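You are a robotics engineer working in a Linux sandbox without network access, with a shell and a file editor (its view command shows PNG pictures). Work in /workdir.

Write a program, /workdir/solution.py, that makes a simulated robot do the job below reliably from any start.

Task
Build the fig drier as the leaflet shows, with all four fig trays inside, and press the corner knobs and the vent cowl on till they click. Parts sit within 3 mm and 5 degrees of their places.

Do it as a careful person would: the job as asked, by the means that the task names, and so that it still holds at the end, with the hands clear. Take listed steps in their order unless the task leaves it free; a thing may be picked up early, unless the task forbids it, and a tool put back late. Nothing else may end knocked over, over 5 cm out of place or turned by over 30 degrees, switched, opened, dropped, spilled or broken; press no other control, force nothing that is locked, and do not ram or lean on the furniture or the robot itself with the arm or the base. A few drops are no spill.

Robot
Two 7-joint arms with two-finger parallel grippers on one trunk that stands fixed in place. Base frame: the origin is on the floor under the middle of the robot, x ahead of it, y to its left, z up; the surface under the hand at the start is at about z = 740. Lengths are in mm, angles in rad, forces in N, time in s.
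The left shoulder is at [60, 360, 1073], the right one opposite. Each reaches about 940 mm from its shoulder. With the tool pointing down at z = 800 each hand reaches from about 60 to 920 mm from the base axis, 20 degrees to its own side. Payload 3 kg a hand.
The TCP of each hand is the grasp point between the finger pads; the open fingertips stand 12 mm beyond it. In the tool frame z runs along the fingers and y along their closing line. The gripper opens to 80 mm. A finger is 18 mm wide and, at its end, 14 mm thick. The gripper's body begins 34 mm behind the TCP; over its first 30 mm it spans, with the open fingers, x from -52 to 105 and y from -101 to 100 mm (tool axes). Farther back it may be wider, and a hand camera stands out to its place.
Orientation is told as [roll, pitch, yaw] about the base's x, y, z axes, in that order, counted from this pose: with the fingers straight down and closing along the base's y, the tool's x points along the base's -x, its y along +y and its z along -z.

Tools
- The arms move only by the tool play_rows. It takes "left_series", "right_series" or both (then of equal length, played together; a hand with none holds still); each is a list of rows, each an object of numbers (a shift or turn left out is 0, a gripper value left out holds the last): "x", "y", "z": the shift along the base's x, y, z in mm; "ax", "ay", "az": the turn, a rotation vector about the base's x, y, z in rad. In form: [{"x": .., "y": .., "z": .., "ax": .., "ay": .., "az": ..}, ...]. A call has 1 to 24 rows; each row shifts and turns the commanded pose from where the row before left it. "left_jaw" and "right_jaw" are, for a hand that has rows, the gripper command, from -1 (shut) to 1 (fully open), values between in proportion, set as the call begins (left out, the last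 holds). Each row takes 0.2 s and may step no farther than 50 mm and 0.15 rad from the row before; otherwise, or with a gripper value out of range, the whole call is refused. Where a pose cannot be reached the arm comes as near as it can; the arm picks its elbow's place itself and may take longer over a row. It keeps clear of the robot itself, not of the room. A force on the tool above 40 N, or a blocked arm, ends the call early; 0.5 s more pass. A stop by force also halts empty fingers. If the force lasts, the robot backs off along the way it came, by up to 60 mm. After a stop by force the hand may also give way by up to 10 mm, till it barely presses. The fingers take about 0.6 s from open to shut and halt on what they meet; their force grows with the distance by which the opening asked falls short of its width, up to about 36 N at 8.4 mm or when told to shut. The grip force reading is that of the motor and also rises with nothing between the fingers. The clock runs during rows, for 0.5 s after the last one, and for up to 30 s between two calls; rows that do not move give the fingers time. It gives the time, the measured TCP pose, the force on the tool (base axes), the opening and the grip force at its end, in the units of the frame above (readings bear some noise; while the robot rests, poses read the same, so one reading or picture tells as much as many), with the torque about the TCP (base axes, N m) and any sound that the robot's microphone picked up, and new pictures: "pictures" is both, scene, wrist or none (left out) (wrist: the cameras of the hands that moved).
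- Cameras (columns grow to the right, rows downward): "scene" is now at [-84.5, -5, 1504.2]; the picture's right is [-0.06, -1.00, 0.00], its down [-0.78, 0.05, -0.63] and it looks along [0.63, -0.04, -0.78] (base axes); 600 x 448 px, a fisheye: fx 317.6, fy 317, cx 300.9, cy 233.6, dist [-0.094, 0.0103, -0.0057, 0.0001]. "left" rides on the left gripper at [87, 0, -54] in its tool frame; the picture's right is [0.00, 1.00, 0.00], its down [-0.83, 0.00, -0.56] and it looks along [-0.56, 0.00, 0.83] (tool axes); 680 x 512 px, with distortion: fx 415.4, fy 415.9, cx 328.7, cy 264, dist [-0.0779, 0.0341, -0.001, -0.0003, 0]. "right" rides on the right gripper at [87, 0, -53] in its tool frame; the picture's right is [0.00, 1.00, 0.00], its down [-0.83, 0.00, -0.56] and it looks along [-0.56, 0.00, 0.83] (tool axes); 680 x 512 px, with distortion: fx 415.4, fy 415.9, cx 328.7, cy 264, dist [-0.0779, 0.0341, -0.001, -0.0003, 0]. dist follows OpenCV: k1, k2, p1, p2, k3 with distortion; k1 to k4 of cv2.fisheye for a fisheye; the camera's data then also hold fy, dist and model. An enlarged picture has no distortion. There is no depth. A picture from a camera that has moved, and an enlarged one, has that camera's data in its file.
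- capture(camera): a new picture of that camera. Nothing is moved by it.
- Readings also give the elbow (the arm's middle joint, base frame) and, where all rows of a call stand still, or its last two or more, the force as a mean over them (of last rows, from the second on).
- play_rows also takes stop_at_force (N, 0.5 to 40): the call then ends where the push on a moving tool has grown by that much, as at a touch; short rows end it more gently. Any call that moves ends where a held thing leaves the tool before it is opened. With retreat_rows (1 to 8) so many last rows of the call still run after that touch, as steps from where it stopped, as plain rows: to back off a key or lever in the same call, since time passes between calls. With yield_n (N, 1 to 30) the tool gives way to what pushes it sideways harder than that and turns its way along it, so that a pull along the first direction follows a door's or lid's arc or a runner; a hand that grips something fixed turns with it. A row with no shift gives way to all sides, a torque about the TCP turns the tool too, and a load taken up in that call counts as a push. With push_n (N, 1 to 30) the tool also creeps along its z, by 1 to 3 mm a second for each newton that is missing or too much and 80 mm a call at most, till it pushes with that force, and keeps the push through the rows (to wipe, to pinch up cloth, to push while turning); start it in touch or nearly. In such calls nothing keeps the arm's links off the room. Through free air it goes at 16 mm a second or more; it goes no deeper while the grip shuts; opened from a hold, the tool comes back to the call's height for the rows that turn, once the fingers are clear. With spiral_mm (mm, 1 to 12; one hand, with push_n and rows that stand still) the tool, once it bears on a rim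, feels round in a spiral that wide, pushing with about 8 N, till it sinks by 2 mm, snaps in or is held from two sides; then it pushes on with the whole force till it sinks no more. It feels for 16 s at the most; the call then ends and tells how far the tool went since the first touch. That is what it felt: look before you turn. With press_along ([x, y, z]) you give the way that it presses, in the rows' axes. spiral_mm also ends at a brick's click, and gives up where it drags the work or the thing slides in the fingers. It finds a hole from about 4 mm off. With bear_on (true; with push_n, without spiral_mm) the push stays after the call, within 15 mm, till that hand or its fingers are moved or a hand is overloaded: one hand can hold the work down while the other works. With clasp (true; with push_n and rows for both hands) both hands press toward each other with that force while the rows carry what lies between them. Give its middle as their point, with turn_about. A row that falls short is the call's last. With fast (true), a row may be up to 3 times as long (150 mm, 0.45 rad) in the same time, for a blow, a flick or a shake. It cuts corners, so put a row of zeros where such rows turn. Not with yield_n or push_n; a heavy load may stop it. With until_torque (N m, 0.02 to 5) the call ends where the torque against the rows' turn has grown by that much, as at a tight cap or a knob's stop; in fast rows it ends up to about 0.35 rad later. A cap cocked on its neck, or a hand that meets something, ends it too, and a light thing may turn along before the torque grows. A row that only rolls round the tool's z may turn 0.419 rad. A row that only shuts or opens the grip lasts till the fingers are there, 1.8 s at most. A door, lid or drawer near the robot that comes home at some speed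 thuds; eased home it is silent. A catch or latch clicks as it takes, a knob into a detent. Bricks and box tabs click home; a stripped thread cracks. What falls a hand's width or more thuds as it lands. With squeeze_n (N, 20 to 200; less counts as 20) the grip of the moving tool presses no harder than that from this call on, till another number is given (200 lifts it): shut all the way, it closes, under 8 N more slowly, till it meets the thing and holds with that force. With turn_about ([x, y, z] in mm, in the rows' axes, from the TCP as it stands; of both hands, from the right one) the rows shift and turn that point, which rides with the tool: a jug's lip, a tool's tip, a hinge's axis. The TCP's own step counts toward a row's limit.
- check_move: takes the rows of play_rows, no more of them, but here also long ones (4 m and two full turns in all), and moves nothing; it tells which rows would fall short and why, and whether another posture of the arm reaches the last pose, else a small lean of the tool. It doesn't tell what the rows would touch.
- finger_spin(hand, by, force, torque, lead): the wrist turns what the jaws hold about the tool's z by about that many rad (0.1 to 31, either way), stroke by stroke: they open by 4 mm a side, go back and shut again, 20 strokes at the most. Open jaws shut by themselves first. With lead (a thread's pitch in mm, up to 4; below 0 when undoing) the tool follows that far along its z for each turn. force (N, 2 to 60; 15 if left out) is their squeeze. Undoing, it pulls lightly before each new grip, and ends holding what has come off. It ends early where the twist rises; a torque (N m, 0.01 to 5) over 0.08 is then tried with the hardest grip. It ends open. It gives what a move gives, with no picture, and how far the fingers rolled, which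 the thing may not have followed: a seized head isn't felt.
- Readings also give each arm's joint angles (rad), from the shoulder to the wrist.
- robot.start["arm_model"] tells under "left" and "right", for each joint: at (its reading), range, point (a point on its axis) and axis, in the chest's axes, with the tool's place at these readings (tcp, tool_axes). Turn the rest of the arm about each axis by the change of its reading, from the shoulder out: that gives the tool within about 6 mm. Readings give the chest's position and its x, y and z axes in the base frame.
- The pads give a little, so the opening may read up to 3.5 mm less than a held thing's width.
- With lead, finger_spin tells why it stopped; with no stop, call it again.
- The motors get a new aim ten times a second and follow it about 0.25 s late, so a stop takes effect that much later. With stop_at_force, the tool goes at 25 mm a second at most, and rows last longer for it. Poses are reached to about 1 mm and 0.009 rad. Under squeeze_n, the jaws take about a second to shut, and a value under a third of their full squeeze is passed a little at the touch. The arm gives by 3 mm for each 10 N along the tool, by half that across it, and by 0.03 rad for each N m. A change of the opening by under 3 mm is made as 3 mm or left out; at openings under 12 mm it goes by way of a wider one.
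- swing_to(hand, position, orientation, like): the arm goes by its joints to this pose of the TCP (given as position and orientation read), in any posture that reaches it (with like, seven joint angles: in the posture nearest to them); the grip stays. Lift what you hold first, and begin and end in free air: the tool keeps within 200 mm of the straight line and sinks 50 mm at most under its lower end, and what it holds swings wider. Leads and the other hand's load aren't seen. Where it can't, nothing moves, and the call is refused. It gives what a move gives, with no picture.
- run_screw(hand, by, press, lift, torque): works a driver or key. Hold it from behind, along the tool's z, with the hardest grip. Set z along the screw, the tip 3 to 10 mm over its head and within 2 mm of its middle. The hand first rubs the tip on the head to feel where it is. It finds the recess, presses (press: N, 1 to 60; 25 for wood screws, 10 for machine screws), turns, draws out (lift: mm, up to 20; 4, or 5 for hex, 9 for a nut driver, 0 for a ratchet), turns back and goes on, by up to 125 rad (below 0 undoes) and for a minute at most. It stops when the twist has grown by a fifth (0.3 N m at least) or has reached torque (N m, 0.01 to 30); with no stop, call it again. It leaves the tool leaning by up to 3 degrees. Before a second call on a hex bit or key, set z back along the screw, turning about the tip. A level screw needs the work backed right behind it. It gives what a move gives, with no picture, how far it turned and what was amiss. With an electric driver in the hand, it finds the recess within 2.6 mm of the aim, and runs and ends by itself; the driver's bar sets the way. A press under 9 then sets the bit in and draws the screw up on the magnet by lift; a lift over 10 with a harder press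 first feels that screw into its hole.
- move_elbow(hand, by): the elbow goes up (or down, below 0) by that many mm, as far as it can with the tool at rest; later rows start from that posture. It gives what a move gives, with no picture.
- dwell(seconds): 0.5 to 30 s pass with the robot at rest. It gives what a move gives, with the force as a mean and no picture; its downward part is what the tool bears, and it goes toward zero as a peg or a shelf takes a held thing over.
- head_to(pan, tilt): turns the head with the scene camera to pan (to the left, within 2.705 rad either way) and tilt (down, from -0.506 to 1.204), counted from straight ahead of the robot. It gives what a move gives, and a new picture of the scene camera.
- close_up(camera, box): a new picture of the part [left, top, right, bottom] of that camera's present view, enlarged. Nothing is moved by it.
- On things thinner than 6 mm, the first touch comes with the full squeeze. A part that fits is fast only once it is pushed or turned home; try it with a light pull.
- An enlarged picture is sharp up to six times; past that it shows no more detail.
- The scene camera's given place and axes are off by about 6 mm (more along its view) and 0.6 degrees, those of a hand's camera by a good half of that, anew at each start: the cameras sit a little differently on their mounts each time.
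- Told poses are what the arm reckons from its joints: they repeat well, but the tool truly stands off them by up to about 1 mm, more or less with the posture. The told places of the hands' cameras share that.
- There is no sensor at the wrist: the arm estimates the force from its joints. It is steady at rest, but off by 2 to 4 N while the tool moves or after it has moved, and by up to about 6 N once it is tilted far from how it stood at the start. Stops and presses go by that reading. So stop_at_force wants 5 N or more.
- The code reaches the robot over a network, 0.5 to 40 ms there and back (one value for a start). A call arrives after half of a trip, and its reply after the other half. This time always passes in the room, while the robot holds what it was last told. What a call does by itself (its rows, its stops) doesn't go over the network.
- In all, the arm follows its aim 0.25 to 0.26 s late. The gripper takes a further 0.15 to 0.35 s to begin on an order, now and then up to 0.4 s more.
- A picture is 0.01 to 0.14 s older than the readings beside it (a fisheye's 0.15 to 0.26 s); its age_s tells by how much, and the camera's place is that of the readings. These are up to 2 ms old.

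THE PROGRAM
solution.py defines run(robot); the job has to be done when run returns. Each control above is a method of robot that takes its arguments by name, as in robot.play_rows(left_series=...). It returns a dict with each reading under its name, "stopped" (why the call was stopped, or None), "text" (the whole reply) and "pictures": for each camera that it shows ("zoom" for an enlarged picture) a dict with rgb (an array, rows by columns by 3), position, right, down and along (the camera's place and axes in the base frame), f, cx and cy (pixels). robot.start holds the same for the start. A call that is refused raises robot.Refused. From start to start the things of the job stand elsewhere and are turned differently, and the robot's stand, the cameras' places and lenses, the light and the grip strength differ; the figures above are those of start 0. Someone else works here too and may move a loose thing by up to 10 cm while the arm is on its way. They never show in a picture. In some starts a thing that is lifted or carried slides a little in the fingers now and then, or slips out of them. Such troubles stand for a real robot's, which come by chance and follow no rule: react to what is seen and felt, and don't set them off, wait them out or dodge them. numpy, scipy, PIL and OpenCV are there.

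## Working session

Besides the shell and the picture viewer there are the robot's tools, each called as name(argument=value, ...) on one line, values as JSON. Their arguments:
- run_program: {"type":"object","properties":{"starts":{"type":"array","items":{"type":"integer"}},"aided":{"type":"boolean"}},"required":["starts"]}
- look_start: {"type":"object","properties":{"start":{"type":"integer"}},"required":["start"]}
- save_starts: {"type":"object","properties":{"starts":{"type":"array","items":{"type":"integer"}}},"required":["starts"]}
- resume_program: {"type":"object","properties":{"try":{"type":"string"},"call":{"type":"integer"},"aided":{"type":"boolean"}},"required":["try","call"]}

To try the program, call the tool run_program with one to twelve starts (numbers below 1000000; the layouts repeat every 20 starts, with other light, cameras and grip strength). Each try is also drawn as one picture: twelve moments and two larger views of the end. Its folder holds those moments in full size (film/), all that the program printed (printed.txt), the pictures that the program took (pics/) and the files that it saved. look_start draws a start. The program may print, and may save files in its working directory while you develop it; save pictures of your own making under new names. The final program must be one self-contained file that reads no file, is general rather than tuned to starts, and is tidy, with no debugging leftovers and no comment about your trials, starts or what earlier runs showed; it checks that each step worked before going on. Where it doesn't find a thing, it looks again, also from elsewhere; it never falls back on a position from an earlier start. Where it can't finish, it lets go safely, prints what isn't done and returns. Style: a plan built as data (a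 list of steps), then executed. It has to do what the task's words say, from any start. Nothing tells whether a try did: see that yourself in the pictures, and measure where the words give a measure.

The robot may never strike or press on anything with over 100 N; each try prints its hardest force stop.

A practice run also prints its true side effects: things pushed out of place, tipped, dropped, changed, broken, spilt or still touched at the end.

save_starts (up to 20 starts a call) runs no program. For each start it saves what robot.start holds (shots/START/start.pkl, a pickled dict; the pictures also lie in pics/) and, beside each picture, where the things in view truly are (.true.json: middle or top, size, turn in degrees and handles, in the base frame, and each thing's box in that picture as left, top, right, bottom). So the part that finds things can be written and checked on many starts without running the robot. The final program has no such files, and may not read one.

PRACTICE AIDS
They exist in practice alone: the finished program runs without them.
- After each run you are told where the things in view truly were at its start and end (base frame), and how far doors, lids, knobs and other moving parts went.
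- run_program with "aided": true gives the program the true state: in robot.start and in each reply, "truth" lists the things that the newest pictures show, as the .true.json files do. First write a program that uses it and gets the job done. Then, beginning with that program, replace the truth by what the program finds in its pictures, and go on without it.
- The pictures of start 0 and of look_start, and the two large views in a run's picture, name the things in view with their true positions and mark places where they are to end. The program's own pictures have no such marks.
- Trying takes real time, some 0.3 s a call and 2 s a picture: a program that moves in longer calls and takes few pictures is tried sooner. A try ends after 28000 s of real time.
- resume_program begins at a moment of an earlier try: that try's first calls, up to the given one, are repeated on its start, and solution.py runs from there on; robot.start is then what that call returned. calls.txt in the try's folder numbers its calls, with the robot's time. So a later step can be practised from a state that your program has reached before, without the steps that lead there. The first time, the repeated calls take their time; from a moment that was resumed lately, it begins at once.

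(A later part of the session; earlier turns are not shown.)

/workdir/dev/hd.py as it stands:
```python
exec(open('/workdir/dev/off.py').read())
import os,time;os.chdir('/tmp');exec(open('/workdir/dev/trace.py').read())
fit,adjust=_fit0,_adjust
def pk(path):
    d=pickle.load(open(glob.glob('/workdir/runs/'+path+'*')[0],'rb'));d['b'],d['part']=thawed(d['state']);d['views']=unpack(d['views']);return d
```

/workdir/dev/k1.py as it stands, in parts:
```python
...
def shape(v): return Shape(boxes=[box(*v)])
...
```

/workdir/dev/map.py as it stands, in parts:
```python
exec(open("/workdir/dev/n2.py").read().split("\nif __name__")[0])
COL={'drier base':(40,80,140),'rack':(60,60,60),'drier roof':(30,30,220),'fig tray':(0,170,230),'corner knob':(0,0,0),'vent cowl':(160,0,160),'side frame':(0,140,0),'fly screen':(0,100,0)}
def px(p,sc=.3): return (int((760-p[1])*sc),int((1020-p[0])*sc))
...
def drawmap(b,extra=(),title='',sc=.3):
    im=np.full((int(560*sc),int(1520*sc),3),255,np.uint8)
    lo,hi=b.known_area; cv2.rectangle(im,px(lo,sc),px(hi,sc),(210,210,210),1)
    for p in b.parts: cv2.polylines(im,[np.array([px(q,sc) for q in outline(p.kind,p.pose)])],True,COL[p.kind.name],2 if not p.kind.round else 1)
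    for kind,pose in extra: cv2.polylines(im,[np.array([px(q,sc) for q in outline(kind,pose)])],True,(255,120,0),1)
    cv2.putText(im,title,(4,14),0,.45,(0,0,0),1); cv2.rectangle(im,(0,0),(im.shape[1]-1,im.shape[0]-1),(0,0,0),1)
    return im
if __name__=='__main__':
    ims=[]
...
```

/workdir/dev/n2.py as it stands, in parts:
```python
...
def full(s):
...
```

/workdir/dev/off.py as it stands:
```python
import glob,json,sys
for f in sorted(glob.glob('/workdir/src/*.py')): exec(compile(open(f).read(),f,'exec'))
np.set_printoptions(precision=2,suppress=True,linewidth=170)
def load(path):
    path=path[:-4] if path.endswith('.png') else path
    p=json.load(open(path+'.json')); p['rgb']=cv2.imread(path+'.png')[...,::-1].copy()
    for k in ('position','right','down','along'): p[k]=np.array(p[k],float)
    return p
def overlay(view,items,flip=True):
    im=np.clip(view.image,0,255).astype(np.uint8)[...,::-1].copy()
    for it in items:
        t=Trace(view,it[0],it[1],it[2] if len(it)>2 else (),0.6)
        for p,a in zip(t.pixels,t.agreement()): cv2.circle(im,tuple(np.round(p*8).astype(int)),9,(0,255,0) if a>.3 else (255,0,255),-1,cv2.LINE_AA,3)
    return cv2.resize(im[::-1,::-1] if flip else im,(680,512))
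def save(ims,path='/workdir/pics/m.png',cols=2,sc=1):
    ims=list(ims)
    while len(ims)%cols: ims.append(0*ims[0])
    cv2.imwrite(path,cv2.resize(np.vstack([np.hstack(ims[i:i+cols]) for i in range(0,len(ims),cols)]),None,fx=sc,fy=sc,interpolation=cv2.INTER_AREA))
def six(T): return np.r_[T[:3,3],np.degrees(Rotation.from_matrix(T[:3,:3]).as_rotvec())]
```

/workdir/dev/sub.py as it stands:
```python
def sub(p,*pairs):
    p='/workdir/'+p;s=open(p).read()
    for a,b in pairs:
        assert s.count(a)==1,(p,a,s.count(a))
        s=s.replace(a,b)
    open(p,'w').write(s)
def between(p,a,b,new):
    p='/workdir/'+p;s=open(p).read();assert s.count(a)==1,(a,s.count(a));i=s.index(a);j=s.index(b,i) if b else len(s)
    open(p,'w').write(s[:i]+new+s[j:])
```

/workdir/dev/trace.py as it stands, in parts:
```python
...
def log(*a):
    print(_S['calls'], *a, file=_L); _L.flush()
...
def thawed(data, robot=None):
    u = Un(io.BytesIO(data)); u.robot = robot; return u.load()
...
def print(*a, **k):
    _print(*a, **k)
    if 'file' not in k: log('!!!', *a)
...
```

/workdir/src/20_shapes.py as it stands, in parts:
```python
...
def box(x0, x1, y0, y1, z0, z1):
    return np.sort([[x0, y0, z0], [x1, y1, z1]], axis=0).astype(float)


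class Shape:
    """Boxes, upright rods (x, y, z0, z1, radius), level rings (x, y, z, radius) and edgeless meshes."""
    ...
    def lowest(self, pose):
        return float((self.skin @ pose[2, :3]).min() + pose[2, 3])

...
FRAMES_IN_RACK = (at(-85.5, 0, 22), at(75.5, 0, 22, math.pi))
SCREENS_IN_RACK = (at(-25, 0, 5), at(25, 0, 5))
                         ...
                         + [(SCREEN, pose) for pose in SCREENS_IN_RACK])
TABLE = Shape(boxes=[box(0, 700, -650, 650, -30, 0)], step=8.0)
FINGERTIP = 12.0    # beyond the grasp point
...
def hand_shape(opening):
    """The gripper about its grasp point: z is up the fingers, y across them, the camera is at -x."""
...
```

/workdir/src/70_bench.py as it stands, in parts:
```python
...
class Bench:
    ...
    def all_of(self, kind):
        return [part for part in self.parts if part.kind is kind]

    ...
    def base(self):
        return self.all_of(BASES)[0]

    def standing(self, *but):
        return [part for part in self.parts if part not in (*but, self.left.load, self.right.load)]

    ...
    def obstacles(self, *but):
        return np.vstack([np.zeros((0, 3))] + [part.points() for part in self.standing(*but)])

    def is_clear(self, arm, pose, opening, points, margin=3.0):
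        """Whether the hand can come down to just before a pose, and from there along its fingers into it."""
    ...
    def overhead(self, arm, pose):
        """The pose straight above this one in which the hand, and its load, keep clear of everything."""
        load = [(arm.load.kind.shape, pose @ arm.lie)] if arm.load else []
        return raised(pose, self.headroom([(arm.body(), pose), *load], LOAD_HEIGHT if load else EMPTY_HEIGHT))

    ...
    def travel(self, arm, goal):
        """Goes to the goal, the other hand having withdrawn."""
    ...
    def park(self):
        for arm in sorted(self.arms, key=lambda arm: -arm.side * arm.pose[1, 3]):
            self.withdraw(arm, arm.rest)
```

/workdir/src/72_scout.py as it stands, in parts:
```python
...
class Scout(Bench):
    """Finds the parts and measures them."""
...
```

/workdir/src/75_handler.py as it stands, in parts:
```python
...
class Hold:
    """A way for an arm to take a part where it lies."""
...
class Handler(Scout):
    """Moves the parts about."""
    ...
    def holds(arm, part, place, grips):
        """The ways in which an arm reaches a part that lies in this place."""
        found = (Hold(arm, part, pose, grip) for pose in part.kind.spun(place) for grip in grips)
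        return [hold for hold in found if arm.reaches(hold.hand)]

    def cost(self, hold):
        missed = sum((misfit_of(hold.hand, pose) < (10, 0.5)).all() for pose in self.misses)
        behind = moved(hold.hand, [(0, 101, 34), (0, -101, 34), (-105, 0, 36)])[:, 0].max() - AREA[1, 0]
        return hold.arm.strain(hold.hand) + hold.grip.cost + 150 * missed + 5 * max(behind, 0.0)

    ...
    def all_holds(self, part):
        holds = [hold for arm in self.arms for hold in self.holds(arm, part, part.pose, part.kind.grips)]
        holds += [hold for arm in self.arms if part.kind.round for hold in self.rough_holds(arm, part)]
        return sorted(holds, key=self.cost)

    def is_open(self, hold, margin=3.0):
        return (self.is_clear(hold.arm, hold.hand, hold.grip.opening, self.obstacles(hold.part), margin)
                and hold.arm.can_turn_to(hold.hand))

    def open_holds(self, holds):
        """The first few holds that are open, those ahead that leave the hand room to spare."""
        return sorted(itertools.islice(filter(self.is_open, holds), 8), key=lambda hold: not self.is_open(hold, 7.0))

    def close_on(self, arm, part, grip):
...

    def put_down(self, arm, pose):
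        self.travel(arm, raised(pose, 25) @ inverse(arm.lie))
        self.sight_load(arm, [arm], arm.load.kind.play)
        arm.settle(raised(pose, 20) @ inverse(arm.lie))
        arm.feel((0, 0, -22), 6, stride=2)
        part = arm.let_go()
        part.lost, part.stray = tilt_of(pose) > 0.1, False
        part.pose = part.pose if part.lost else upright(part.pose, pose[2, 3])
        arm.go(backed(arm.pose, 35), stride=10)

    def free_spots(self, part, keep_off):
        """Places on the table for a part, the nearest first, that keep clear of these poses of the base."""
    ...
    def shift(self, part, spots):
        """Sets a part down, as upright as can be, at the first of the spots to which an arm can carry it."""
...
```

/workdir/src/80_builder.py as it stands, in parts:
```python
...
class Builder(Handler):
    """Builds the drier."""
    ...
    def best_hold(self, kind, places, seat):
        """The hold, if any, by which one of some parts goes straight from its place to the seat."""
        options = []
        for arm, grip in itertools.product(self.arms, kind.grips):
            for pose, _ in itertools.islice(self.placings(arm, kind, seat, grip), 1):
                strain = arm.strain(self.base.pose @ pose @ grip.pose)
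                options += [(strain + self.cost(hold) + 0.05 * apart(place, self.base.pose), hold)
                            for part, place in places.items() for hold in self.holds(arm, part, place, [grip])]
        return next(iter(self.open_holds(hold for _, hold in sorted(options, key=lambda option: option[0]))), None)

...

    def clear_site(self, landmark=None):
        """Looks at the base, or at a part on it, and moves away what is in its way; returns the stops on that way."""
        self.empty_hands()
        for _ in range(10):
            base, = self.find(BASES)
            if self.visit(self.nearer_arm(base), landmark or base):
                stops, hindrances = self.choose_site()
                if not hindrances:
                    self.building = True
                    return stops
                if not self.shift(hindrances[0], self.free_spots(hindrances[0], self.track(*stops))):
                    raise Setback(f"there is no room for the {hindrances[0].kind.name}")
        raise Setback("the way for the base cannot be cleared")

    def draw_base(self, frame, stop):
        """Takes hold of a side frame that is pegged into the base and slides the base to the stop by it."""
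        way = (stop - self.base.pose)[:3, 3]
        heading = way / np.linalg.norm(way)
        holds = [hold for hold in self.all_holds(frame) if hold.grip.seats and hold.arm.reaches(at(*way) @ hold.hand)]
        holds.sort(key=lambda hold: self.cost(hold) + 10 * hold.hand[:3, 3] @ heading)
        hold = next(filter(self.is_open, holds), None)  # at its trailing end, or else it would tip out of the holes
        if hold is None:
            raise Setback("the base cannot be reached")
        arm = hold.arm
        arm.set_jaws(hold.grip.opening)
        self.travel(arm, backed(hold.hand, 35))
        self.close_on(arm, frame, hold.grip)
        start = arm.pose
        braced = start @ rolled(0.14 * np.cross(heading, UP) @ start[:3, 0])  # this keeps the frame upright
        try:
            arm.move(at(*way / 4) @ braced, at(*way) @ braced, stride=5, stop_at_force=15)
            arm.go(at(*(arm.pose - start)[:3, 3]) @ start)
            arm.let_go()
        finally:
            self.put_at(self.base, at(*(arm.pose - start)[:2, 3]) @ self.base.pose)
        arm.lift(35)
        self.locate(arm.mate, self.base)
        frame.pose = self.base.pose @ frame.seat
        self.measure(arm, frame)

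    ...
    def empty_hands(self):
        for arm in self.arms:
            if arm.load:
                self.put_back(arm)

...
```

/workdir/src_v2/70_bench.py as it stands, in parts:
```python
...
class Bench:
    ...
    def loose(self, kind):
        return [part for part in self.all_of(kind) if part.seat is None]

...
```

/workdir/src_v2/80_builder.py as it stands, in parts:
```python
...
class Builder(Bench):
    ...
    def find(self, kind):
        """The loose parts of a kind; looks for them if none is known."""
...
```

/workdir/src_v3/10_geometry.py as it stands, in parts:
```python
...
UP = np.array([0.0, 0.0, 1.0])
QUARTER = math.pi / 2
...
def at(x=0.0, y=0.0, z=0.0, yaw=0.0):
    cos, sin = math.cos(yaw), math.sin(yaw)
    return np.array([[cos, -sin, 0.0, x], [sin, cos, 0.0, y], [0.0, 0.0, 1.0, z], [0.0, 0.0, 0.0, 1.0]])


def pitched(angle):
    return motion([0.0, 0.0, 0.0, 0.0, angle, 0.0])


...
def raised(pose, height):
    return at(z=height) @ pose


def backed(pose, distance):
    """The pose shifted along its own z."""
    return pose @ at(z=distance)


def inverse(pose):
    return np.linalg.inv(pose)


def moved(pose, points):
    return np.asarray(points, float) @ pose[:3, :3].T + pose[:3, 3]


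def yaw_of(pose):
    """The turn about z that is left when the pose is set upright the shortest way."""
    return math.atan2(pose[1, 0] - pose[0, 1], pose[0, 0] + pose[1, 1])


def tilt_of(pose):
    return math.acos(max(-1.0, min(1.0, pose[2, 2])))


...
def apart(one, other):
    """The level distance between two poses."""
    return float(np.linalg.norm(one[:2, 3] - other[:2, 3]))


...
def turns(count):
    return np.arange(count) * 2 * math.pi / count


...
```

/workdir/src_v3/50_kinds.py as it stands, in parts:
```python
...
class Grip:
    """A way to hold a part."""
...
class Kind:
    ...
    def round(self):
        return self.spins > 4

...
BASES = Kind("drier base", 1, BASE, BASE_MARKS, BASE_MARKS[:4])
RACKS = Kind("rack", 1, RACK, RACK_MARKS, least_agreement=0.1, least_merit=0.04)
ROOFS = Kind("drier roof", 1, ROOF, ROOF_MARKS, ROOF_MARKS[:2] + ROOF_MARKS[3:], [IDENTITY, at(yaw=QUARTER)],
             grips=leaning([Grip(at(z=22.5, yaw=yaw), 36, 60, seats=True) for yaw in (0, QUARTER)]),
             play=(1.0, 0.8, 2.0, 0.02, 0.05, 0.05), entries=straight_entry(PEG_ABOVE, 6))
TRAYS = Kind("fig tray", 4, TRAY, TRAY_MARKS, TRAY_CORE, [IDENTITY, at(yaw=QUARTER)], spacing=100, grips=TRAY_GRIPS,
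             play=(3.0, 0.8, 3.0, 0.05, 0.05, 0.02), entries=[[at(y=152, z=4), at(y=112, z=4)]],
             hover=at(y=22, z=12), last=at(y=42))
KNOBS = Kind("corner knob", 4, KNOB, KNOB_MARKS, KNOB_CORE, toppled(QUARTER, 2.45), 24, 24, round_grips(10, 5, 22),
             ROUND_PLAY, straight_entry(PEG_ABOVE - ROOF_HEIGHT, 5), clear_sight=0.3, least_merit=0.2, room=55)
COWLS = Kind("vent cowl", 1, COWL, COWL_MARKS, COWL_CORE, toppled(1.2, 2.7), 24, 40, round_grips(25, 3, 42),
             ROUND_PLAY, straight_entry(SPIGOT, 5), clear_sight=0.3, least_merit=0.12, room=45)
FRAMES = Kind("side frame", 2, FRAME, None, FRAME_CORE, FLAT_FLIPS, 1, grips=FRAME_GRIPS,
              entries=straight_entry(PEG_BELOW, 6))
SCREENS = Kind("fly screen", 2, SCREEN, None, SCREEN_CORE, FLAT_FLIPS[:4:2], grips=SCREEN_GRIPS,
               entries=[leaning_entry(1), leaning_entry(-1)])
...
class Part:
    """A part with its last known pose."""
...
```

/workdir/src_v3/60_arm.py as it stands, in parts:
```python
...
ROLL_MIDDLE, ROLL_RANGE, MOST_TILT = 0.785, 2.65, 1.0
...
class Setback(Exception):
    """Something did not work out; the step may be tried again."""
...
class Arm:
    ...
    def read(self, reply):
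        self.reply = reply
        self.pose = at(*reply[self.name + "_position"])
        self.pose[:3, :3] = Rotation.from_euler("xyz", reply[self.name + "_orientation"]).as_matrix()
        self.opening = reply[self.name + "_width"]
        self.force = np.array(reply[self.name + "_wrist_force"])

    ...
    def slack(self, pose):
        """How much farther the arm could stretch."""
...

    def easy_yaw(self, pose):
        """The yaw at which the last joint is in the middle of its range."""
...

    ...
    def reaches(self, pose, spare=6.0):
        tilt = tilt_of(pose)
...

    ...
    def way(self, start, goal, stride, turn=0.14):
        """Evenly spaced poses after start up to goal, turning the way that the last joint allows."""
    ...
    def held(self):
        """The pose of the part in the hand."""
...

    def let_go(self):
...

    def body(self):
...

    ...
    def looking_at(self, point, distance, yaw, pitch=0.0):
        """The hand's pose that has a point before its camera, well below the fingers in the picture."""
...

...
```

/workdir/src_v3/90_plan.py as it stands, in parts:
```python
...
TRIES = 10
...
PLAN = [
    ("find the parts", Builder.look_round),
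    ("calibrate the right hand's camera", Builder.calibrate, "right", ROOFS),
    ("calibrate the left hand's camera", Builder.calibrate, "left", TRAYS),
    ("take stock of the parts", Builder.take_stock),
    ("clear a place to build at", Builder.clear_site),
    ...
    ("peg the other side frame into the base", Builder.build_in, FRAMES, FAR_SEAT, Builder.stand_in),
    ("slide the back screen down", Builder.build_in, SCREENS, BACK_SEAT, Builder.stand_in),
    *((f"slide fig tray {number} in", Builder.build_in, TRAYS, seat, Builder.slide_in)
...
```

```bash
cd /workdir && cat > dev/kin.py <<'EOF'
# kinematic test bed: the real planner on a mock robot. usage: kin.py first last [drop rate] [v]
exec(open('/workdir/dev/map.py').read().split("\nif __name__")[0])
import collections,traceback
W=type('W',(),{})()
def inside(shape,pose,points,margin):
    p=moved(inverse(pose),points); lo,hi=shape.bounds
    p=p[((p>lo-margin)&(p<hi+margin)).all(1)]
    if not len(p): return False
    return any(((p>a-margin)&(p<c+margin)).all(1).any() for a,c in shape.boxes) or any(((np.hypot(p[:,0]-x,p[:,1]-y)<r+margin)&(p[:,2]>z0-margin)&(p[:,2]<z1+margin)).any() for x,y,z0,z1,r in shape.rods)
def hull(kind,pose): return cv2.convexHull(np.float32(moved(pose,kind.shape.skin)[:,:2]))[:,0]
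def fits(b,part,pose,gap):
    h=hull(part.kind,pose)
    if h[:,0].min()<511 or h[:,0].max()>(975 if part.kind is BASES else 940) or abs(h[:,1]-W.c).max()>640: return False
    for o in b.parts:
        if o is part or o.holder or apart(o.pose,pose)>450 or o in (b.left.load,b.right.load): continue
        g=hull(o.kind,W.true.get(o,o.pose))
        if cv2.intersectConvexConvex(h,g)[0]>0 or max(max(cv2.pointPolygonTest(g,tuple(map(float,p)),True) for p in h),max(cv2.pointPolygonTest(h,tuple(map(float,p)),True) for p in g))>-gap: return False
    return True
def rest(kind,rng,tilt=None):
    if kind is KNOBS: t=rng.choice([0,QUARTER,QUARTER,math.pi,2.45]) if tilt is None else 0 if tilt<.7 else QUARTER if tilt<2.2 else math.pi
    elif kind is COWLS: t=rng.choice([0,1.2,1.2,2.7]) if tilt is None else 0 if tilt<.55 else 1.2 if tilt<2 else 2.7
    elif kind is FRAMES: t=rng.choice([-QUARTER,QUARTER])
    elif kind is SCREENS: t=QUARTER
    else: t=0
    p=at(yaw=rng.uniform(-3.14,3.14))@pitched(t)@at(*-kind.middle)
    return raised(p,740-kind.shape.lowest(p))
def drop(b,part,where,tilt=None,spread=25):
    for i in range(3000):
        pose=at(*(where[:2]+W.rng.normal(size=2)*(spread+i/15)))@rest(part.kind,W.rng,tilt)
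        if fits(b,part,pose,1): break
    W.true[part]=pose; note(f"drop {part.kind.name} {moved(pose,part.kind.middle).round()[:2]} tilt {tilt_of(pose):.1f}")
def note(t): W.log.append(t); W.verbose and print('   ',t)
def stack(n=4):
    f=sys._getframe(2); out=[]
    while f and len(out)<n:
        if f.f_code.co_name not in ('play','move','go','lift'): out.append(f.f_code.co_name)
        f=f.f_back
    return '<'.join(out)
def play(self,rows,**o):
    b=W.b; W.calls+=1
    for row in rows:
        s=np.array([row.get(k,0.) for k in ('x','y','z','ax','ay','az')])
        assert np.linalg.norm(s[:3])<=50 and np.linalg.norm(s[3:])<=.15,('row',s)
        p=self.pose.copy(); p[:3,:3]=Rotation.from_rotvec(s[3:]).as_matrix()@p[:3,:3]; p[:3,3]+=s[:3]; self.pose=p
        if 'stop_at_force' not in o and s.any():
            skin=moved(p,self.body().skin[::2]); load=moved(self.held(),self.load.kind.shape.skin) if self.load else None
            if skin[:,2].min()<739 or load is not None and load[:,2].min()<738: W.hits.add(f"table {stack()}")
            if inside(self.mate.body(),self.mate.pose,skin,0): W.hits.add(f"mate {stack()}")
            for q in b.standing():
                if apart(q.pose,p)<380 and not q.lost:
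                    if inside(q.kind.shape,q.pose,skin,-2.): W.hits.add(f"hand-{q.kind.name} {stack()}")
                    if load is not None and 'draw_base' not in stack() and inside(q.kind.shape,q.pose,load,-2.) and not (q.kind in (RACKS,BASES) and self.load.kind in (FRAMES,SCREENS) and any(w in stack(2) for w in('pick','put_down'))): W.hits.add(f"{self.load.kind.name}-{q.kind.name} {stack()}")
            if self.load and W.countdown is not None:
                W.countdown-=1
                if W.countdown<0:
                    W.countdown=None; part=self.load; part.lost=True; self.let_go(); drop(b,part,moved(part.pose,part.kind.middle))
                    raise Setback('slip')
    if self.name+'_jaw' in o: self.opening=max((o[self.name+'_jaw']+1)*40,W.width if 'close_on' in stack(2) else 0)
Arm.play=play; Arm.raise_elbow=Arm.untwist=lambda s:None
def press(self,force): self.clicked=True; return 3.
Arm.press=press
_close=Handler.close_on
def close_on(self,arm,part,grip):
    W.width=grip.width; first=not part.stray; _close(self,arm,part,grip)
    W.verbose and print('    grip',arm.name,part.kind.name,'rough' if grip.rough is not None else part.kind.grips.index(grip),arm.pose[:3,3].round(),'%.2f'%tilt_of(arm.pose),stack(3))
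    W.grips+=1
    W.countdown=int(W.rng.integers(2,30)) if first and 'draw_base' not in stack(1) and W.rng.random()<W.rate else None
Handler.close_on=close_on
_put=Handler.put_down
def put_down(self,arm,pose):
    part=arm.load; _put(self,arm,pose)
    if part.lost:
        if part.kind.round and part.kind.grips and arm.grip.rough is not None: W.true[part]=pose
        else: drop(self,part,moved(pose,part.kind.middle),tilt_of(pose),4)
    else: part.pose=pose
Handler.put_down=put_down
def visit(self,arm,part,yaw=0.):
    if part.holder: self.travel(arm,self.overhead(arm,arm.looking_at(moved(part.holder.pose,90*UP),400,yaw))); return True
    self.travel(arm,self.overhead(arm,at(*part.pose[:3,3],yaw)@at(x=-60)))
    if part is W.moved:
        W.moved=None
        for i in range(200):
            a=W.rng.uniform(0,6.3); pose=at(*W.rng.uniform(50,100)*np.array([math.cos(a),math.sin(a)]))@part.pose@at(yaw=W.rng.normal()*.1)
            if fits(self,part,pose,8) and pose[0,3]<870: part.pose=pose; note(f"moved {part.kind.name} {pose[:2,3].round()}"); break
    return True
def measure(self,arm,part):
    if part is arm.load: part.pose=arm.held()
    return inverse(self.base.pose)@part.pose
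def recover(self,part):
    part.pose=W.true.pop(part); part.holder,part.lost,part.stray,part.doubts=None,False,True,0; self.park()
Scout.visit,Scout.measure,Scout.recover=visit,measure,recover
Scout.sight=lambda *a:True; Scout.sight_load=Scout.locate=lambda *a:None
def make(s):
    rng=W.rng; W.true={}
    if s<20:
        b=full(s); W.c=b.all_of(RACKS)[0].pose[1,3]+255
        if s==12: b.parts.append(Part(KNOBS,at(855,-142,740)))
    else:
        b=full(0); W.c=c=rng.choice([-50,0,50,100]); rack=Part(RACKS,at(835,c-255,740,QUARTER))
        b.parts=[rack]+[Part(k,rack.pose@t,rack,t) for k,T in ((FRAMES,FRAMES_IN_RACK),(SCREENS,SCREENS_IN_RACK)) for t in T]
    U=rng.uniform; c=W.c
    G={BASES:lambda:at(U(650,865) if rng.random()<.4 else U(750,815),c+rng.normal()*15,740,rng.choice([0,QUARTER])+rng.normal()*.07),
       ROOFS:lambda:at(U(616,650),c+U(-285,-199),740,QUARTER+rng.normal()*.07),
       TRAYS:lambda:at(U(586,877),c+(U(190,510) if rng.random()<.9 else U(-30,190)),740,QUARTER+rng.normal()*.45),
       COWLS:lambda:at(U(564,891),c+U(-524,-384),740),
       KNOBS:lambda:at(U(522,900),c+(U(-596,-330) if rng.random()<.7 else U(-330,40)),740)}
    for kind,g in G.items():
        n=0
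        while len(b.all_of(kind))<kind.count:
            p=Part(kind,g()); n+=1
            if n>3000: return make(s)
            if kind is BASES and p.pose[1,1]<p.pose[0,1]: p.pose=p.pose@at(yaw=math.pi)
            if fits(b,p,p.pose,3 if kind.round else 10): b.parts.append(p)
    P=b.obstacles(); b.known_area=np.array([[517,max(c-635,-720)],[min(P[:,0].max(),940),min(c+635,720)]])
    for arm in b.arms: arm.pose=arm.rest
    b.robot.Refused=type('R',(Exception,),{})
    return b
def trial(s,rate=0.,verbose=False):
    W.rng=np.random.default_rng(s); W.log=[]; W.hits=set(); W.verbose=verbose; W.countdown=None; W.rate=rate; W.calls=W.grips=0; W.width=0
    W.b=b=make(s); loose=[p for p in b.parts if p.kind.marks and p.kind is not RACKS]
    W.moved=loose[W.rng.integers(len(loose))] if s>=20 and W.rng.random()<.6 else None
    t=time.time(); first=drawmap(b,title=str(s)); res='ok'
    for n,(name,action,*args) in list(enumerate(PLAN))[4:]:
        verbose and print(n,name,'%.0fs'%(time.time()-t)); seen=collections.Counter()
        for _ in range(TRIES):
            try: action(b,*args); break
            except Setback as e:
                seen[str(e)]+=1; note(f"{n}: {e}")
                if str(e)!='slip' and seen[str(e)]>1: res=f'FAIL {n}: {e}'; break
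            except Exception: res='CRASH '+traceback.format_exc()[-500:]; break
        else: res=f'FAIL {n} tries'
        if res!='ok': break
    print(s,res,'%.0fs'%(time.time()-t),'grips',W.grips,[l for l in W.log if 'slip' not in l][-3:] if res!='ok' else '',sorted(W.hits)[:3] or '',flush=True)
    if res!='ok': os.makedirs('/tmp/kin',exist_ok=True); cv2.imwrite(f'/tmp/kin/{s}.png',np.hstack([first,drawmap(b,title=res[:60])]))
    return b
import os
_o=outline
def outline(kind,pose): return np.c_[hull(kind,pose),np.zeros(len(hull(kind,pose)))]
if __name__=='__main__':
    a=sys.argv; S=[int(x) for x in a[1].split(',')] if ',' in a[1] else range(*map(int,a[1].split(':')))
    for s in S: trial(s,float(a[2]) if len(a)>2 else 0.,len(a)>3)
EOF
export OMP_NUM_THREADS=1 OPENBLAS_NUM_THREADS=1; (timeout 560 python3 dev/kin.py 0:10 > /tmp/k1.txt 2>&1 &  timeout 560 python3 dev/kin.py 10:20 > /tmp/k2.txt 2>&1; wait); cat /tmp/k1.txt /tmp/k2.txt | cut -c1-330
```

```text
0 ok 7s grips 17  
1 ok 6s grips 16  
2 ok 4s grips 15  ['hand-corner knob press_on<build_in<trial<<module>']
3 ok 5s grips 15  
4 ok 6s grips 16  
5 ok 6s grips 16  
6 ok 5s grips 15  ['hand-corner knob press_on<build_in<trial<<module>']
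7 ok 4s grips 15  ['hand-corner knob press_on<build_in<trial<<module>']
8 ok 4s grips 15  
9 ok 12s grips 18  
10 ok 4s grips 15  ['hand-corner knob press_on<build_in<trial<<module>']
11 ok 6s grips 16  ['hand-corner knob press_on<build_in<trial<<module>']
12 FAIL 18: no corner knob can be reached 9s grips 14 ['18: no corner knob can be reached', '18: no corner knob can be reached'] 
13 ok 6s grips 16  
14 ok 4s grips 15  
15 ok 6s grips 16  
16 ok 5s grips 16  ['hand-corner knob press_on<build_in<trial<<module>']
17 ok 8s grips 17  ['hand-corner knob press_on<build_in<trial<<module>']
18 ok 6s grips 16  ['hand-corner knob press_on<build_in<trial<<module>']
19 ok 4s grips 15  
```

```bash
cd /workdir && python3 - <<'EOF'
exec(open('/workdir/dev/sub.py').read())
sub('dev/kin.py',("if inside(q.kind.shape,q.pose,skin,-2.):","if inside(q.kind.shape,q.pose,skin,-2.) and 'press_on' not in stack(1):"))
EOF
export OMP_NUM_THREADS=1 OPENBLAS_NUM_THREADS=1; (timeout 500 python3 dev/kin.py 20:80 > /tmp/k1.txt 2>&1 &  timeout 500 python3 dev/kin.py 80:140 > /tmp/k2.txt 2>&1; wait); cat /tmp/k1.txt /tmp/k2.txt | grep -c " ok"; cat /tmp/k1.txt /tmp/k2.txt | grep -v "ok.*grips [0-9]*  $" | cut -c1-250
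```

```text
107
27 FAIL 18: no corner knob can be reached 5s grips 12 ['moved fig tray [813. 117.]', '18: no corner knob can be reached', '18: no corner knob can be reached'] 
32 FAIL 18: no corner knob can be reached 5s grips 14 ['moved drier base [746. 169.]', '18: no corner knob can be reached', '18: no corner knob can be reached'] 
51 FAIL 18: no corner knob can be reached 4s grips 13 ['moved corner knob [ 663. -554.]', '18: no corner knob can be reached', '18: no corner knob can be reached'] 
54 ok 6s grips 16  ['hand-side frame slide_in<build_in<trial<<module>']
70 ok 4s grips 15  ['hand-side frame slide_in<build_in<trial<<module>']
73 FAIL 18: no corner knob can be reached 4s grips 13 ['18: no corner knob can be reached', '18: no corner knob can be reached'] 
80 FAIL 18: no corner knob can be reached 5s grips 13 ['18: no corner knob can be reached', '18: no corner knob can be reached'] 
84 FAIL 4: there is no room for the fig tray 7s grips 0 ['4: there is no room for the fig tray', '4: there is no room for the fig tray'] 
85 FAIL 18: no corner knob can be reached 4s grips 13 ['18: no corner knob can be reached', '18: no corner knob can be reached'] 
92 FAIL 16: no corner knob can be reached 7s grips 11 ['moved drier roof [ 604. -245.]', '16: no corner knob can be reached', '16: no corner knob can be reached'] 
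99 FAIL 12: no fig tray can be reached 34s grips 8 ['moved fig tray [640. 448.]', '12: no fig tray can be reached', '12: no fig tray can be reached'] 
106 FAIL 12: no fig tray can be reached 2s grips 7 ['moved drier base [637. 125.]', '12: no fig tray can be reached', '12: no fig tray can be reached'] 
108 FAIL 18: no corner knob can be reached 5s grips 14 ['moved fig tray [850. 100.]', '18: no corner knob can be reached', '18: no corner knob can be reached'] 
132 FAIL 18: no corner knob can be reached 6s grips 14 ['18: no corner knob can be reached', '18: no corner knob can be reached'] 
136 FAIL 18: no corner knob can be reached 6s grips 15 ['moved drier base [751. 107.]', '18: no corner knob can be reached', '18: no corner knob can be reached'] 
```

```bash
cd /workdir && cat > dev/km.py <<'EOF'
import cv2,numpy as np,sys
ims=[cv2.imread(f'/tmp/kin/{s}.png') for s in sys.argv[1].split(',')]
ims=[im[:, np.r_[20:436,476:892]] for im in ims]
if len(ims)%2: ims.append(0*ims[0])
cv2.imwrite('/workdir/pics/m.png',np.vstack([np.hstack(ims[i:i+2]) for i in range(0,len(ims),2)]))
EOF
python3 dev/km.py 12,27,32,51,73,80,84,85,92,99,106,108,132,136
```

```text
(no output)
```

View /workdir/pics/m.png

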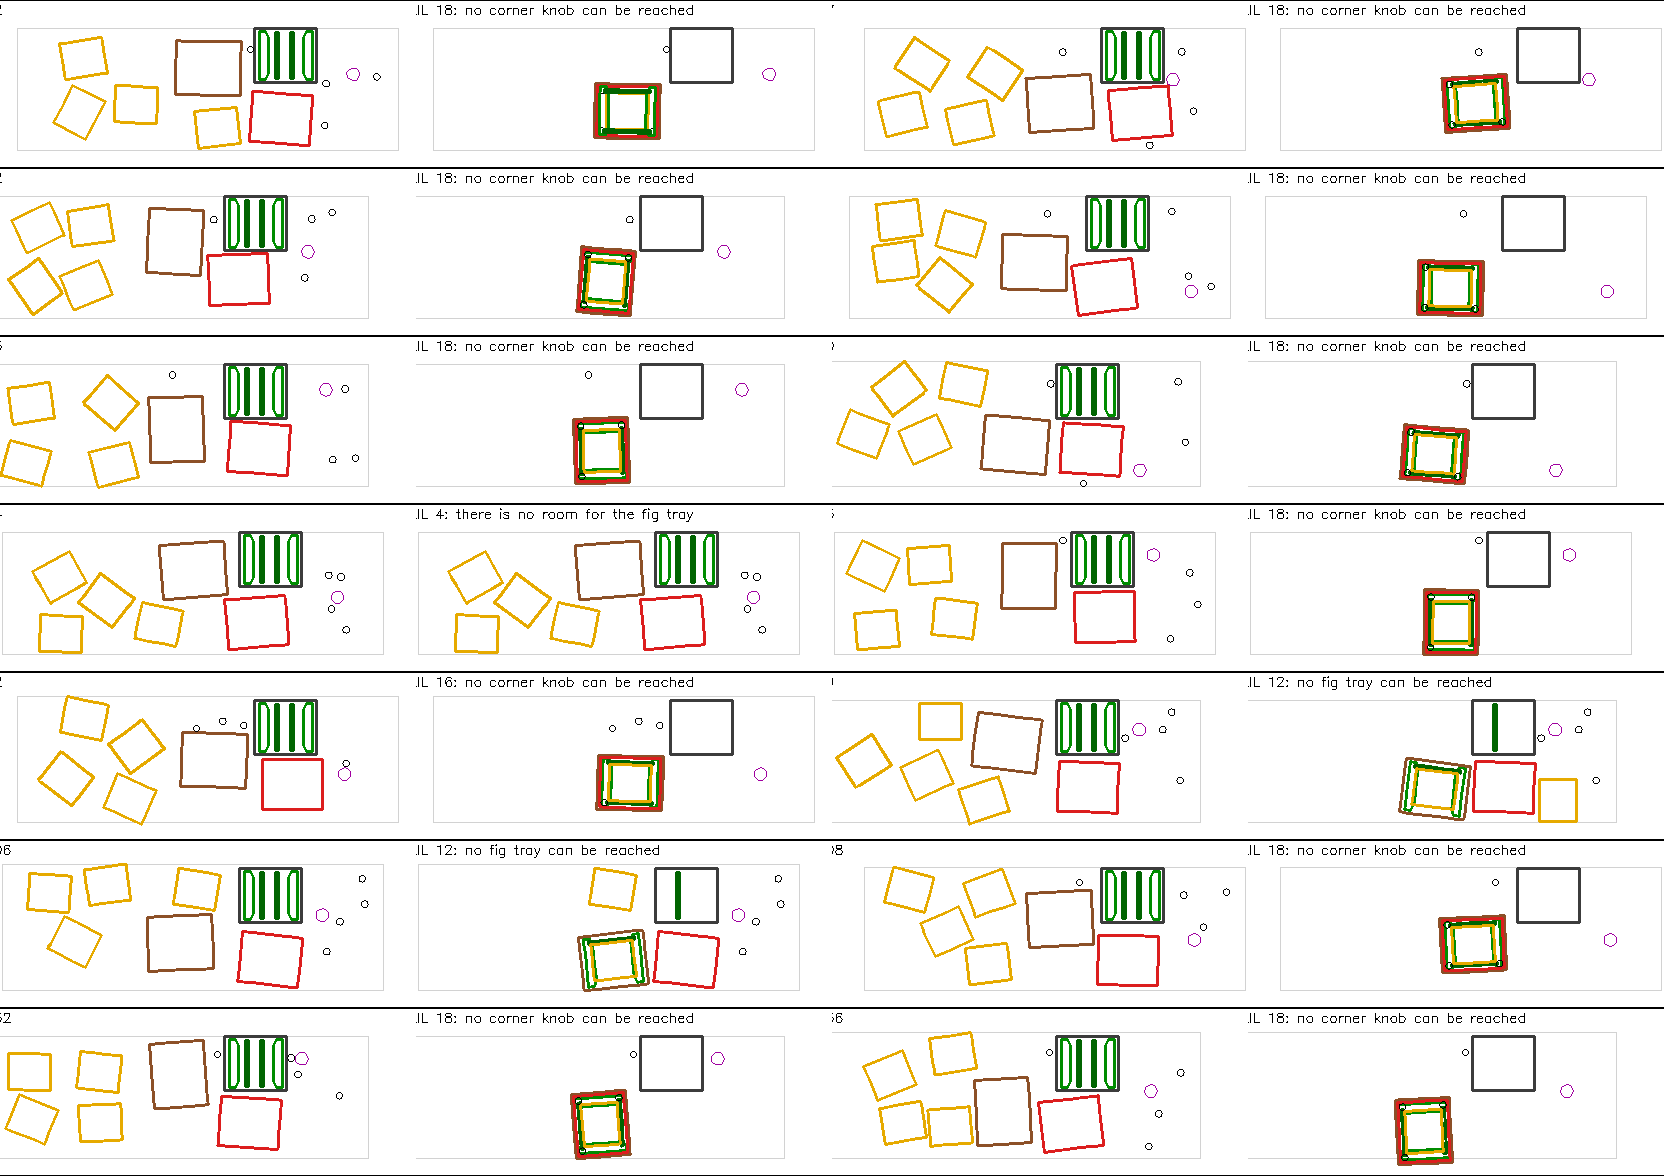

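```bash
cd /workdir && cat > /tmp/e.py <<'EOF'
exec(open('/workdir/dev/sub.py').read())
sub('src/20_shapes.py',
("TABLE = Shape(", "WHOLE_DRIER = Shape(meshes=[box(-104, 104, -87, 87, 0, 188)])\nTABLE = Shape("))
sub('src/75_handler.py',
('''        return sorted(itertools.islice(filter(self.is_open, holds), 8), key=lambda hold: not self.is_open(hold, 7.0))
''','''        for margin in (3.0, 1.0):
            found = list(itertools.islice((hold for hold in holds if self.is_open(hold, margin)), 8))
            if found:
                break
        return sorted(found, key=lambda hold: not self.is_open(hold, 7.0))
'''))
sub('src/80_builder.py',
("        return next(iter(self.open_holds(hold for _, hold in sorted(options, key=lambda option: option[0]))), None)",
 "        return next(iter(self.open_holds([hold for _, hold in sorted(options, key=lambda option: option[0])])), None)"),
('''    def clear_site(self, landmark=None):''','''    def is_handy(self, part, place, site):
        """Whether a part in this place can be picked up to be built in, even with the whole drier at the site."""
        points = np.vstack([moved(site, WHOLE_DRIER.skin), self.all_of(RACKS)[0].points()])
        return any(self.is_clear(arm, hold.hand, grip.opening, points, 5.0)
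                   for arm in ([self.left] if part.kind is TRAYS else self.arms) for grip in part.kind.grips if grip.seats
                   for hold in self.holds(arm, part, place, [grip]))

    def move_aside(self, part, track):
        return self.shift(part, (spot for spot in self.free_spots(part, track) if self.is_handy(part, spot, track[-1])))

    def make_room(self, track):
        """Moves one of the trays farther out, toward the table's left corners; returns whether there was a way."""
        def remoteness(pose):
            return pose[1, 3] + abs(pose[0, 3] - self.known_area[:, 0].mean())

        for tray in sorted(self.find(TRAYS), key=lambda tray: -remoteness(tray.pose)):
            spots = [spot for spot in self.free_spots(tray, track) if remoteness(spot) > remoteness(tray.pose) + 25]
            if self.shift(tray, (spot for spot in sorted(spots, key=remoteness, reverse=True)
                                 if self.is_handy(tray, spot, track[-1]))):
                return True
        return False

    def gather(self, *stops):
        """Brings out, while they can be reached, the parts that the drier would hide at the end of these stops."""
        self.empty_hands()
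        track = self.track(*stops) or [self.base.pose]
        for part in (*self.find(TRAYS), *self.find(KNOBS), *self.find(COWLS)):
            for _ in range(2):
                if self.is_handy(part, part.pose, track[-1]) or part.lost or not self.move_aside(part, track):
                    break

    def clear_site(self, landmark=None):'''),
('''                    self.building = True
                    return stops
                if not self.shift(hindrances[0], self.free_spots(hindrances[0], self.track(*stops))):
''','''                    self.gather(*stops)
                    self.building = True
                    return stops
                track = self.track(*stops)
                if not (any(self.move_aside(part, track) for part in hindrances) or self.make_room(track)):
'''))
sub('src/90_plan.py',
('''    ("slide the back screen down"''','''    ("bring out the parts that the drier would hide", Builder.gather),
    ("slide the back screen down"'''))
EOF
python3 /tmp/e.py; export OMP_NUM_THREADS=1 OPENBLAS_NUM_THREADS=1; (timeout 500 python3 dev/kin.py 12,27,32,51,73,80,84 > /tmp/k1.txt 2>&1 &  timeout 500 python3 dev/kin.py 85,92,99,106,108,132,136 > /tmp/k2.txt 2>&1; wait); cat /tmp/k1.txt /tmp/k2.txt | cut -c1-250; python3 dev/kin.py 12, 0 v 2>&1 | head -3;
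```

```text
12 ok 23s grips 17  
27 ok 6s grips 15  
32 ok 6s grips 17  
51 ok 6s grips 16  
73 ok 5s grips 16  
80 FAIL 19: no corner knob can be reached 8s grips 13 ['19: no corner knob can be reached', '19: no corner knob can be reached'] 
84 ok 36s grips 20  
85 FAIL 19: no corner knob can be reached 4s grips 13 ['19: no corner knob can be reached', '19: no corner knob can be reached'] 
92 ok 16s grips 18  
99 ok 11s grips 17  
106 ok 5s grips 16  
108 FAIL 19: no corner knob can be reached 9s grips 14 ['moved fig tray [850. 100.]', '19: no corner knob can be reached', '19: no corner knob can be reached'] 
132 FAIL 19: no corner knob can be reached 17s grips 14 ['19: no corner knob can be reached', '19: no corner knob can be reached'] 
136 FAIL 19: no corner knob can be reached 7s grips 14 ['moved drier base [751. 107.]', '19: no corner knob can be reached', '19: no corner knob can be reached'] 
Traceback (most recent call last):
  File "/workdir/dev/kin.py", line 140, in <module>
    a=sys.argv; S=[int(x) for x in a[1].split(',')] if ',' in a[1] else range(*map(int,a[1].split(':')))
```

```bash
cd /workdir && sed -i "s/for x in a\[1\].split(',')\]/for x in a[1].split(',') if x]/" dev/kin.py && python3 dev/kin.py 12, 0 v 2>&1 | grep -v "tray\|screen" | cut -c1-150 | head -40; cat > /tmp/a.py <<'EOF'
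exec(open('/workdir/dev/kin.py').read().split("\nif __name__")[0])
from collections import Counter
for s in (80,85,108,132,136):
    b=trial(s)
    k=[p for p in b.all_of(KNOBS) if not p.holder][0]; print(k.pose[:2,3],W.c,b.base.pose[:2,3],'slack',b.right.slack(k.pose),b.left.slack(k.pose))
    H=b.all_holds(k); C=Counter()
    for h in H:
        why=tuple(p.kind.name.split()[-1] for p in b.standing(k) if not b.is_clear(h.arm,h.hand,h.grip.opening,p.points(),1.0))
        C[(h.arm.name[0],h.grip.rough is not None,round(tilt_of(h.hand),2),tuple(sorted(set(why))))]+=1
    print([(k_,v) for k_,v in sorted(C.items(),key=lambda kv:len(kv[0][3]))][:5])
EOF
python3 /tmp/a.py | cut -c1-400
```

```text
4 clear a place to build at 0s
5 peg the nearer side frame into the base 4s
    grip right side frame 0 [ 815. -340.  898.] 0.00 pick<fetch<take
6 draw the base within reach 5s
    grip right side frame 7 [831. -86. 895.] 0.10 draw_base<site_base<trial
7 peg the other side frame into the base 8s
    grip right side frame 1 [ 815. -180.  898.] 0.00 pick<fetch<take
8 bring out the parts that the drier would hide 9s
15 set the roof on the pegs 12s
    grip right drier roof 1 [ 625. -243.  762.] 0.00 pick<fetch<take
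16 press corner knob 1 on till it clicks 13s
    grip right corner knob 20 [ 601. -389.  755.] 0.00 pick<fetch<take
17 press corner knob 2 on till it clicks 13s
    grip right corner knob 20 [ 742. -394.  755.] 0.00 pick<fetch<take
18 press corner knob 3 on till it clicks 13s
    grip right corner knob 20 [ 764. -563.  755.] 0.00 pick<fetch<take
19 press corner knob 4 on till it clicks 13s
    grip right corner knob rough [ 851. -139.  763.] 0.30 pick<shift<bring_nearer
    grip right corner knob 20 [ 697. -200.  755.] 0.00 pick<fetch<take
20 press the vent cowl on till it clicks 22s
    grip right vent cowl 20 [ 772. -484.  768.] 0.00 pick<fetch<take
21 take the hands clear 22s
12 ok 22s grips 17  
80 FAIL 19: no corner knob can be reached 8s grips 13 ['19: no corner knob can be reached', '19: no corner knob can be reached'] 
[860.71 -35.89] 100 [625.59  72.01] slack -66.51163868406923 -95.57181923624455
[(('r', False, 0.45, ('rack',)), 1), (('r', True, 0.45, ('rack',)), 55), (('r', False, 0.45, ('rack', 'roof')), 2), (('r', False, 0.6, ('rack', 'roof')), 1), (('r', True, 0.45, ('rack', 'roof')), 4)]
85 FAIL 19: no corner knob can be reached 4s grips 13 ['19: no corner knob can be reached', '19: no corner knob can be reached'] 
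[898.01 -76.55] 50 [625.62  16.17] slack -87.09256408890963 -146.6837896348419
[(('r', False, 0.75, ('frame', 'knob', 'rack', 'roof', 'screen')), 1), (('r', False, 0.75, ('base', 'cowl', 'frame', 'knob', 'rack', 'roof', 'screen', 'tray')), 3), (('r', False, 0.9, ('base', 'cowl', 'frame', 'knob', 'rack', 'roof', 'screen', 'tray')), 5)]
108 FAIL 19: no corner knob can be reached 9s grips 14 ['moved fig tray [850. 100.]', '19: no corner knob can be reached', '19: no corner knob can be reached'] 
[ 877.98 -132.1 ] -50 [672.03 -57.81] slack -52.01113472620216 -156.28430830995478
[(('r', True, 0.3, ('frame', 'roof', 'screen')), 4), (('r', False, 0.45, ('frame', 'rack', 'roof', 'screen')), 1), (('r', True, 0.3, ('frame', 'knob', 'roof', 'screen')), 30), (('r', True, 0.3, ('frame', 'roof', 'screen', 'tray')), 2), (('r', False, 0.45, ('frame', 'knob', 'rack', 'roof', 'screen')), 1)]
132 FAIL 19: no corner knob can be reached 16s grips 14 ['19: no corner knob can be reached', '19: no corner knob can be reached'] 
[864.67 -32.14] 100 [631.76  77.53] slack -71.52708697690468 -97.45608078200723
[(('r', True, 0.45, ('rack',)), 36), (('r', True, 0.45, ('rack', 'roof')), 3), (('r', True, 0.45, ('frame', 'knob', 'roof')), 2), (('r', True, 0.45, ('knob', 'rack', 'roof')), 2), (('r', True, 0.45, ('frame', 'rack', 'roof')), 2)]
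136 FAIL 19: no corner knob can be reached 6s grips 14 ['moved drier base [751. 107.]', '19: no corner knob can be reached', '19: no corner knob can be reached'] 
[871.83 -32.17] 100 [609.03 106.91] slack -78.0701843506157 -103.83514171905404
[(('r', False, 0.6, ('rack',)), 1), (('r', True, 0.45, ('rack',)), 6), (('r', False, 0.6, ('rack', 'roof')), 1), (('r', False, 0.75, ('frame', 'knob', 'rack', 'roof', 'screen')), 1), (('r', False, 0.6, ('base', 'cowl', 'frame', 'knob', 'rack', 'roof', 'screen', 'tray')), 4)]
```

```bash
cd /workdir && cat > /tmp/e.py <<'EOF'
exec(open('/workdir/dev/sub.py').read())
between('src/75_handler.py','        points, middle = part.points(), moved(part.pose, part.kind.middle)\n','    def all_holds',
'''        points, middle = part.points(), moved(part.pose, part.kind.middle)
        foot, outward = points[:, 2].min(), arm.easy_yaw(part.pose) + arm.side * ROLL_MIDDLE
        for lean, yaw, aside in itertools.product((0.0, 0.1, 0.15, 0.2, 0.25, 0.3, 0.45), turns(36), (0, 4, -4)):
            hand = at(*middle, outward) @ pitched(-lean) @ at(yaw=yaw - outward) @ at(x=aside)
            width = np.ptp(points @ hand[:3, 1])
            opening = round(width) + 10
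            rise = max(3.0 + abs(aside), foot + 2 - hand_shape(opening).lowest(hand))
            if rise < FINGERTIP - 2 and arm.reaches(hand := backed(hand, rise)):
                grip = Grip(inverse(part.pose) @ hand, width, opening, cost=10 * (width + rise) + 200 * lean,
                            rough=at(*-part.pose[:2, 3], -foot) @ part.pose)
                yield Hold(arm, part, part.pose, grip)

''')
EOF
python3 /tmp/e.py; cat > /tmp/a.py <<'EOF'
exec(open('/workdir/dev/hd.py').read())
class R: 
    def check_move(s,**k): return {'text':''}
b,n,c=thawed(open('/workdir/runs/033_start12/state18.pkl','rb').read(),R())
k=[p for p in b.all_of(KNOBS) if not p.holder][0]
t=time.time(); H=b.all_holds(k); print(len(H),time.time()-t)
for h in H:
    m=max([m for m in (0,1,2,3,4,5,7) if b.is_open(h,m)],default=-1)
    if m>=0: print(m,h.arm.name,h.hand[:3,3],'tilt %.2f yaw %.0f slack %.0f cost %.0f'%(tilt_of(h.hand),np.degrees(yaw_of(h.hand)),h.arm.slack(h.hand),b.cost(h)))
EOF
python3 /tmp/a.py
```

```text
214 0.10838842391967773
1 right [ 854.78 -138.56  759.52] tilt 0.20 yaw 80 slack 11 cost 424
4 right [ 854.07 -138.5   759.51] tilt 0.20 yaw 90 slack 11 cost 428
```

```bash
cd /workdir && export OMP_NUM_THREADS=1 OPENBLAS_NUM_THREADS=1; (timeout 570 python3 dev/kin.py 0:20 0.25 > /tmp/k1.txt 2>&1 &  timeout 570 python3 dev/kin.py 140:190 0.12 > /tmp/k2.txt 2>&1; wait); cat /tmp/k1.txt /tmp/k2.txt | grep -c " ok";  cat /tmp/k1.txt /tmp/k2.txt | grep -v "ok.*grips [0-9]*  $" | cut -c1-330
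```

```text
54
0 ok 10s grips 24  ['hand-side frame slide_in<build_in<trial<<module>']
1 FAIL 19: no corner knob can be reached 22s grips 15 ['drop corner knob [ 728. -216.] tilt 1.6', '19: no corner knob can be reached', '19: no corner knob can be reached'] 
4 FAIL 14: no fly screen can be reached 5s grips 11 ['drop fig tray [598. 145.] tilt 0.0', '14: no fly screen can be reached', '14: no fly screen can be reached'] 
10 FAIL 19: no corner knob can be reached 28s grips 15 ['drop corner knob [546. 172.] tilt 1.6', '19: no corner knob can be reached', '19: no corner knob can be reached'] 
11 FAIL 19: no corner knob can be reached 68s grips 22 ['drop corner knob [ 700. -190.] tilt 0.0', '19: no corner knob can be reached', '19: no corner knob can be reached'] 
12 FAIL 19: no corner knob can be reached 15s grips 17 ['drop side frame [842. -26.] tilt 1.6', '19: no corner knob can be reached', '19: no corner knob can be reached'] 
16 FAIL 14: no fly screen can be reached 6s grips 12 ['drop fly screen [843.  41.] tilt 1.6', '14: no fly screen can be reached', '14: no fly screen can be reached'] 
17 FAIL 14: no fly screen can be reached 6s grips 13 ['drop fig tray [625. 305.] tilt 0.0', '14: no fly screen can be reached', '14: no fly screen can be reached'] 
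19 FAIL 14: no fly screen can be reached 3s grips 9 ['drop fly screen [ 838. -113.] tilt 1.6', '14: no fly screen can be reached', '14: no fly screen can be reached'] 
148 FAIL 14: no fly screen can be reached 7s grips 14 ['drop fig tray [677. 179.] tilt 0.0', '14: no fly screen can be reached', '14: no fly screen can be reached'] 
150 FAIL 19: no corner knob can be reached 33s grips 18 ['drop corner knob [552. 187.] tilt 1.6', '19: no corner knob can be reached', '19: no corner knob can be reached'] 
161 FAIL 18: no corner knob can be reached 41s grips 16 ['moved corner knob [ 676. -507.]', '18: no corner knob can be reached', '18: no corner knob can be reached'] 
165 CRASH 60_arm.py", line 118, in go
    stopped = self.move(*goals, stride=stride)
  File "/workdir/src/60_arm.py", line 114, in move
    return self.play(rows_through(poses), **options)
           ~~~~~~~~~^^^^^^^^^^^^^^^^^^^^^^^^^^^^^^^^
  File "/workdir/dev/kin.py", line 43, in play
    assert np.linalg.norm(s[:3])<=50 and np.linalg.norm(s[3:])<=.15,('row',s)
           ^^^^^^^^^^^^^^^^^^^^^^^^^^^^^^^^^^^^^^^^^^^^^^^^^^^^^^^^
AssertionError: ('row', array([ 0.9 , -8.94,  0.  , -0.11, -0.07,  0.07]))
 15s grips 19 ['drop corner knob [ 671. -231.] tilt 1.6', 'drop corner knob [ 686. -224.] tilt 0.0', 'drop corner knob [ 588. -106.] tilt 2.5'] 
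171 FAIL 7: no side frame can be reached 3s grips 3 ['drop side frame [ 962. -501.] tilt 1.6', '7: no side frame can be reached', '7: no side frame can be reached'] 
175 FAIL 14: no fly screen can be reached 5s grips 11 ['drop fly screen [823.  36.] tilt 1.6', '14: no fly screen can be reached', '14: no fly screen can be reached'] 
176 FAIL 19: no corner knob can be reached 23s grips 16 ['drop corner knob [766. -17.] tilt 1.6', '19: no corner knob can be reached', '19: no corner knob can be reached'] 
185 FAIL 14: no fly screen can be reached 3s grips 11 ['drop fig tray [685. 166.] tilt 0.0', '14: no fly screen can be reached', '14: no fly screen can be reached'] 
```

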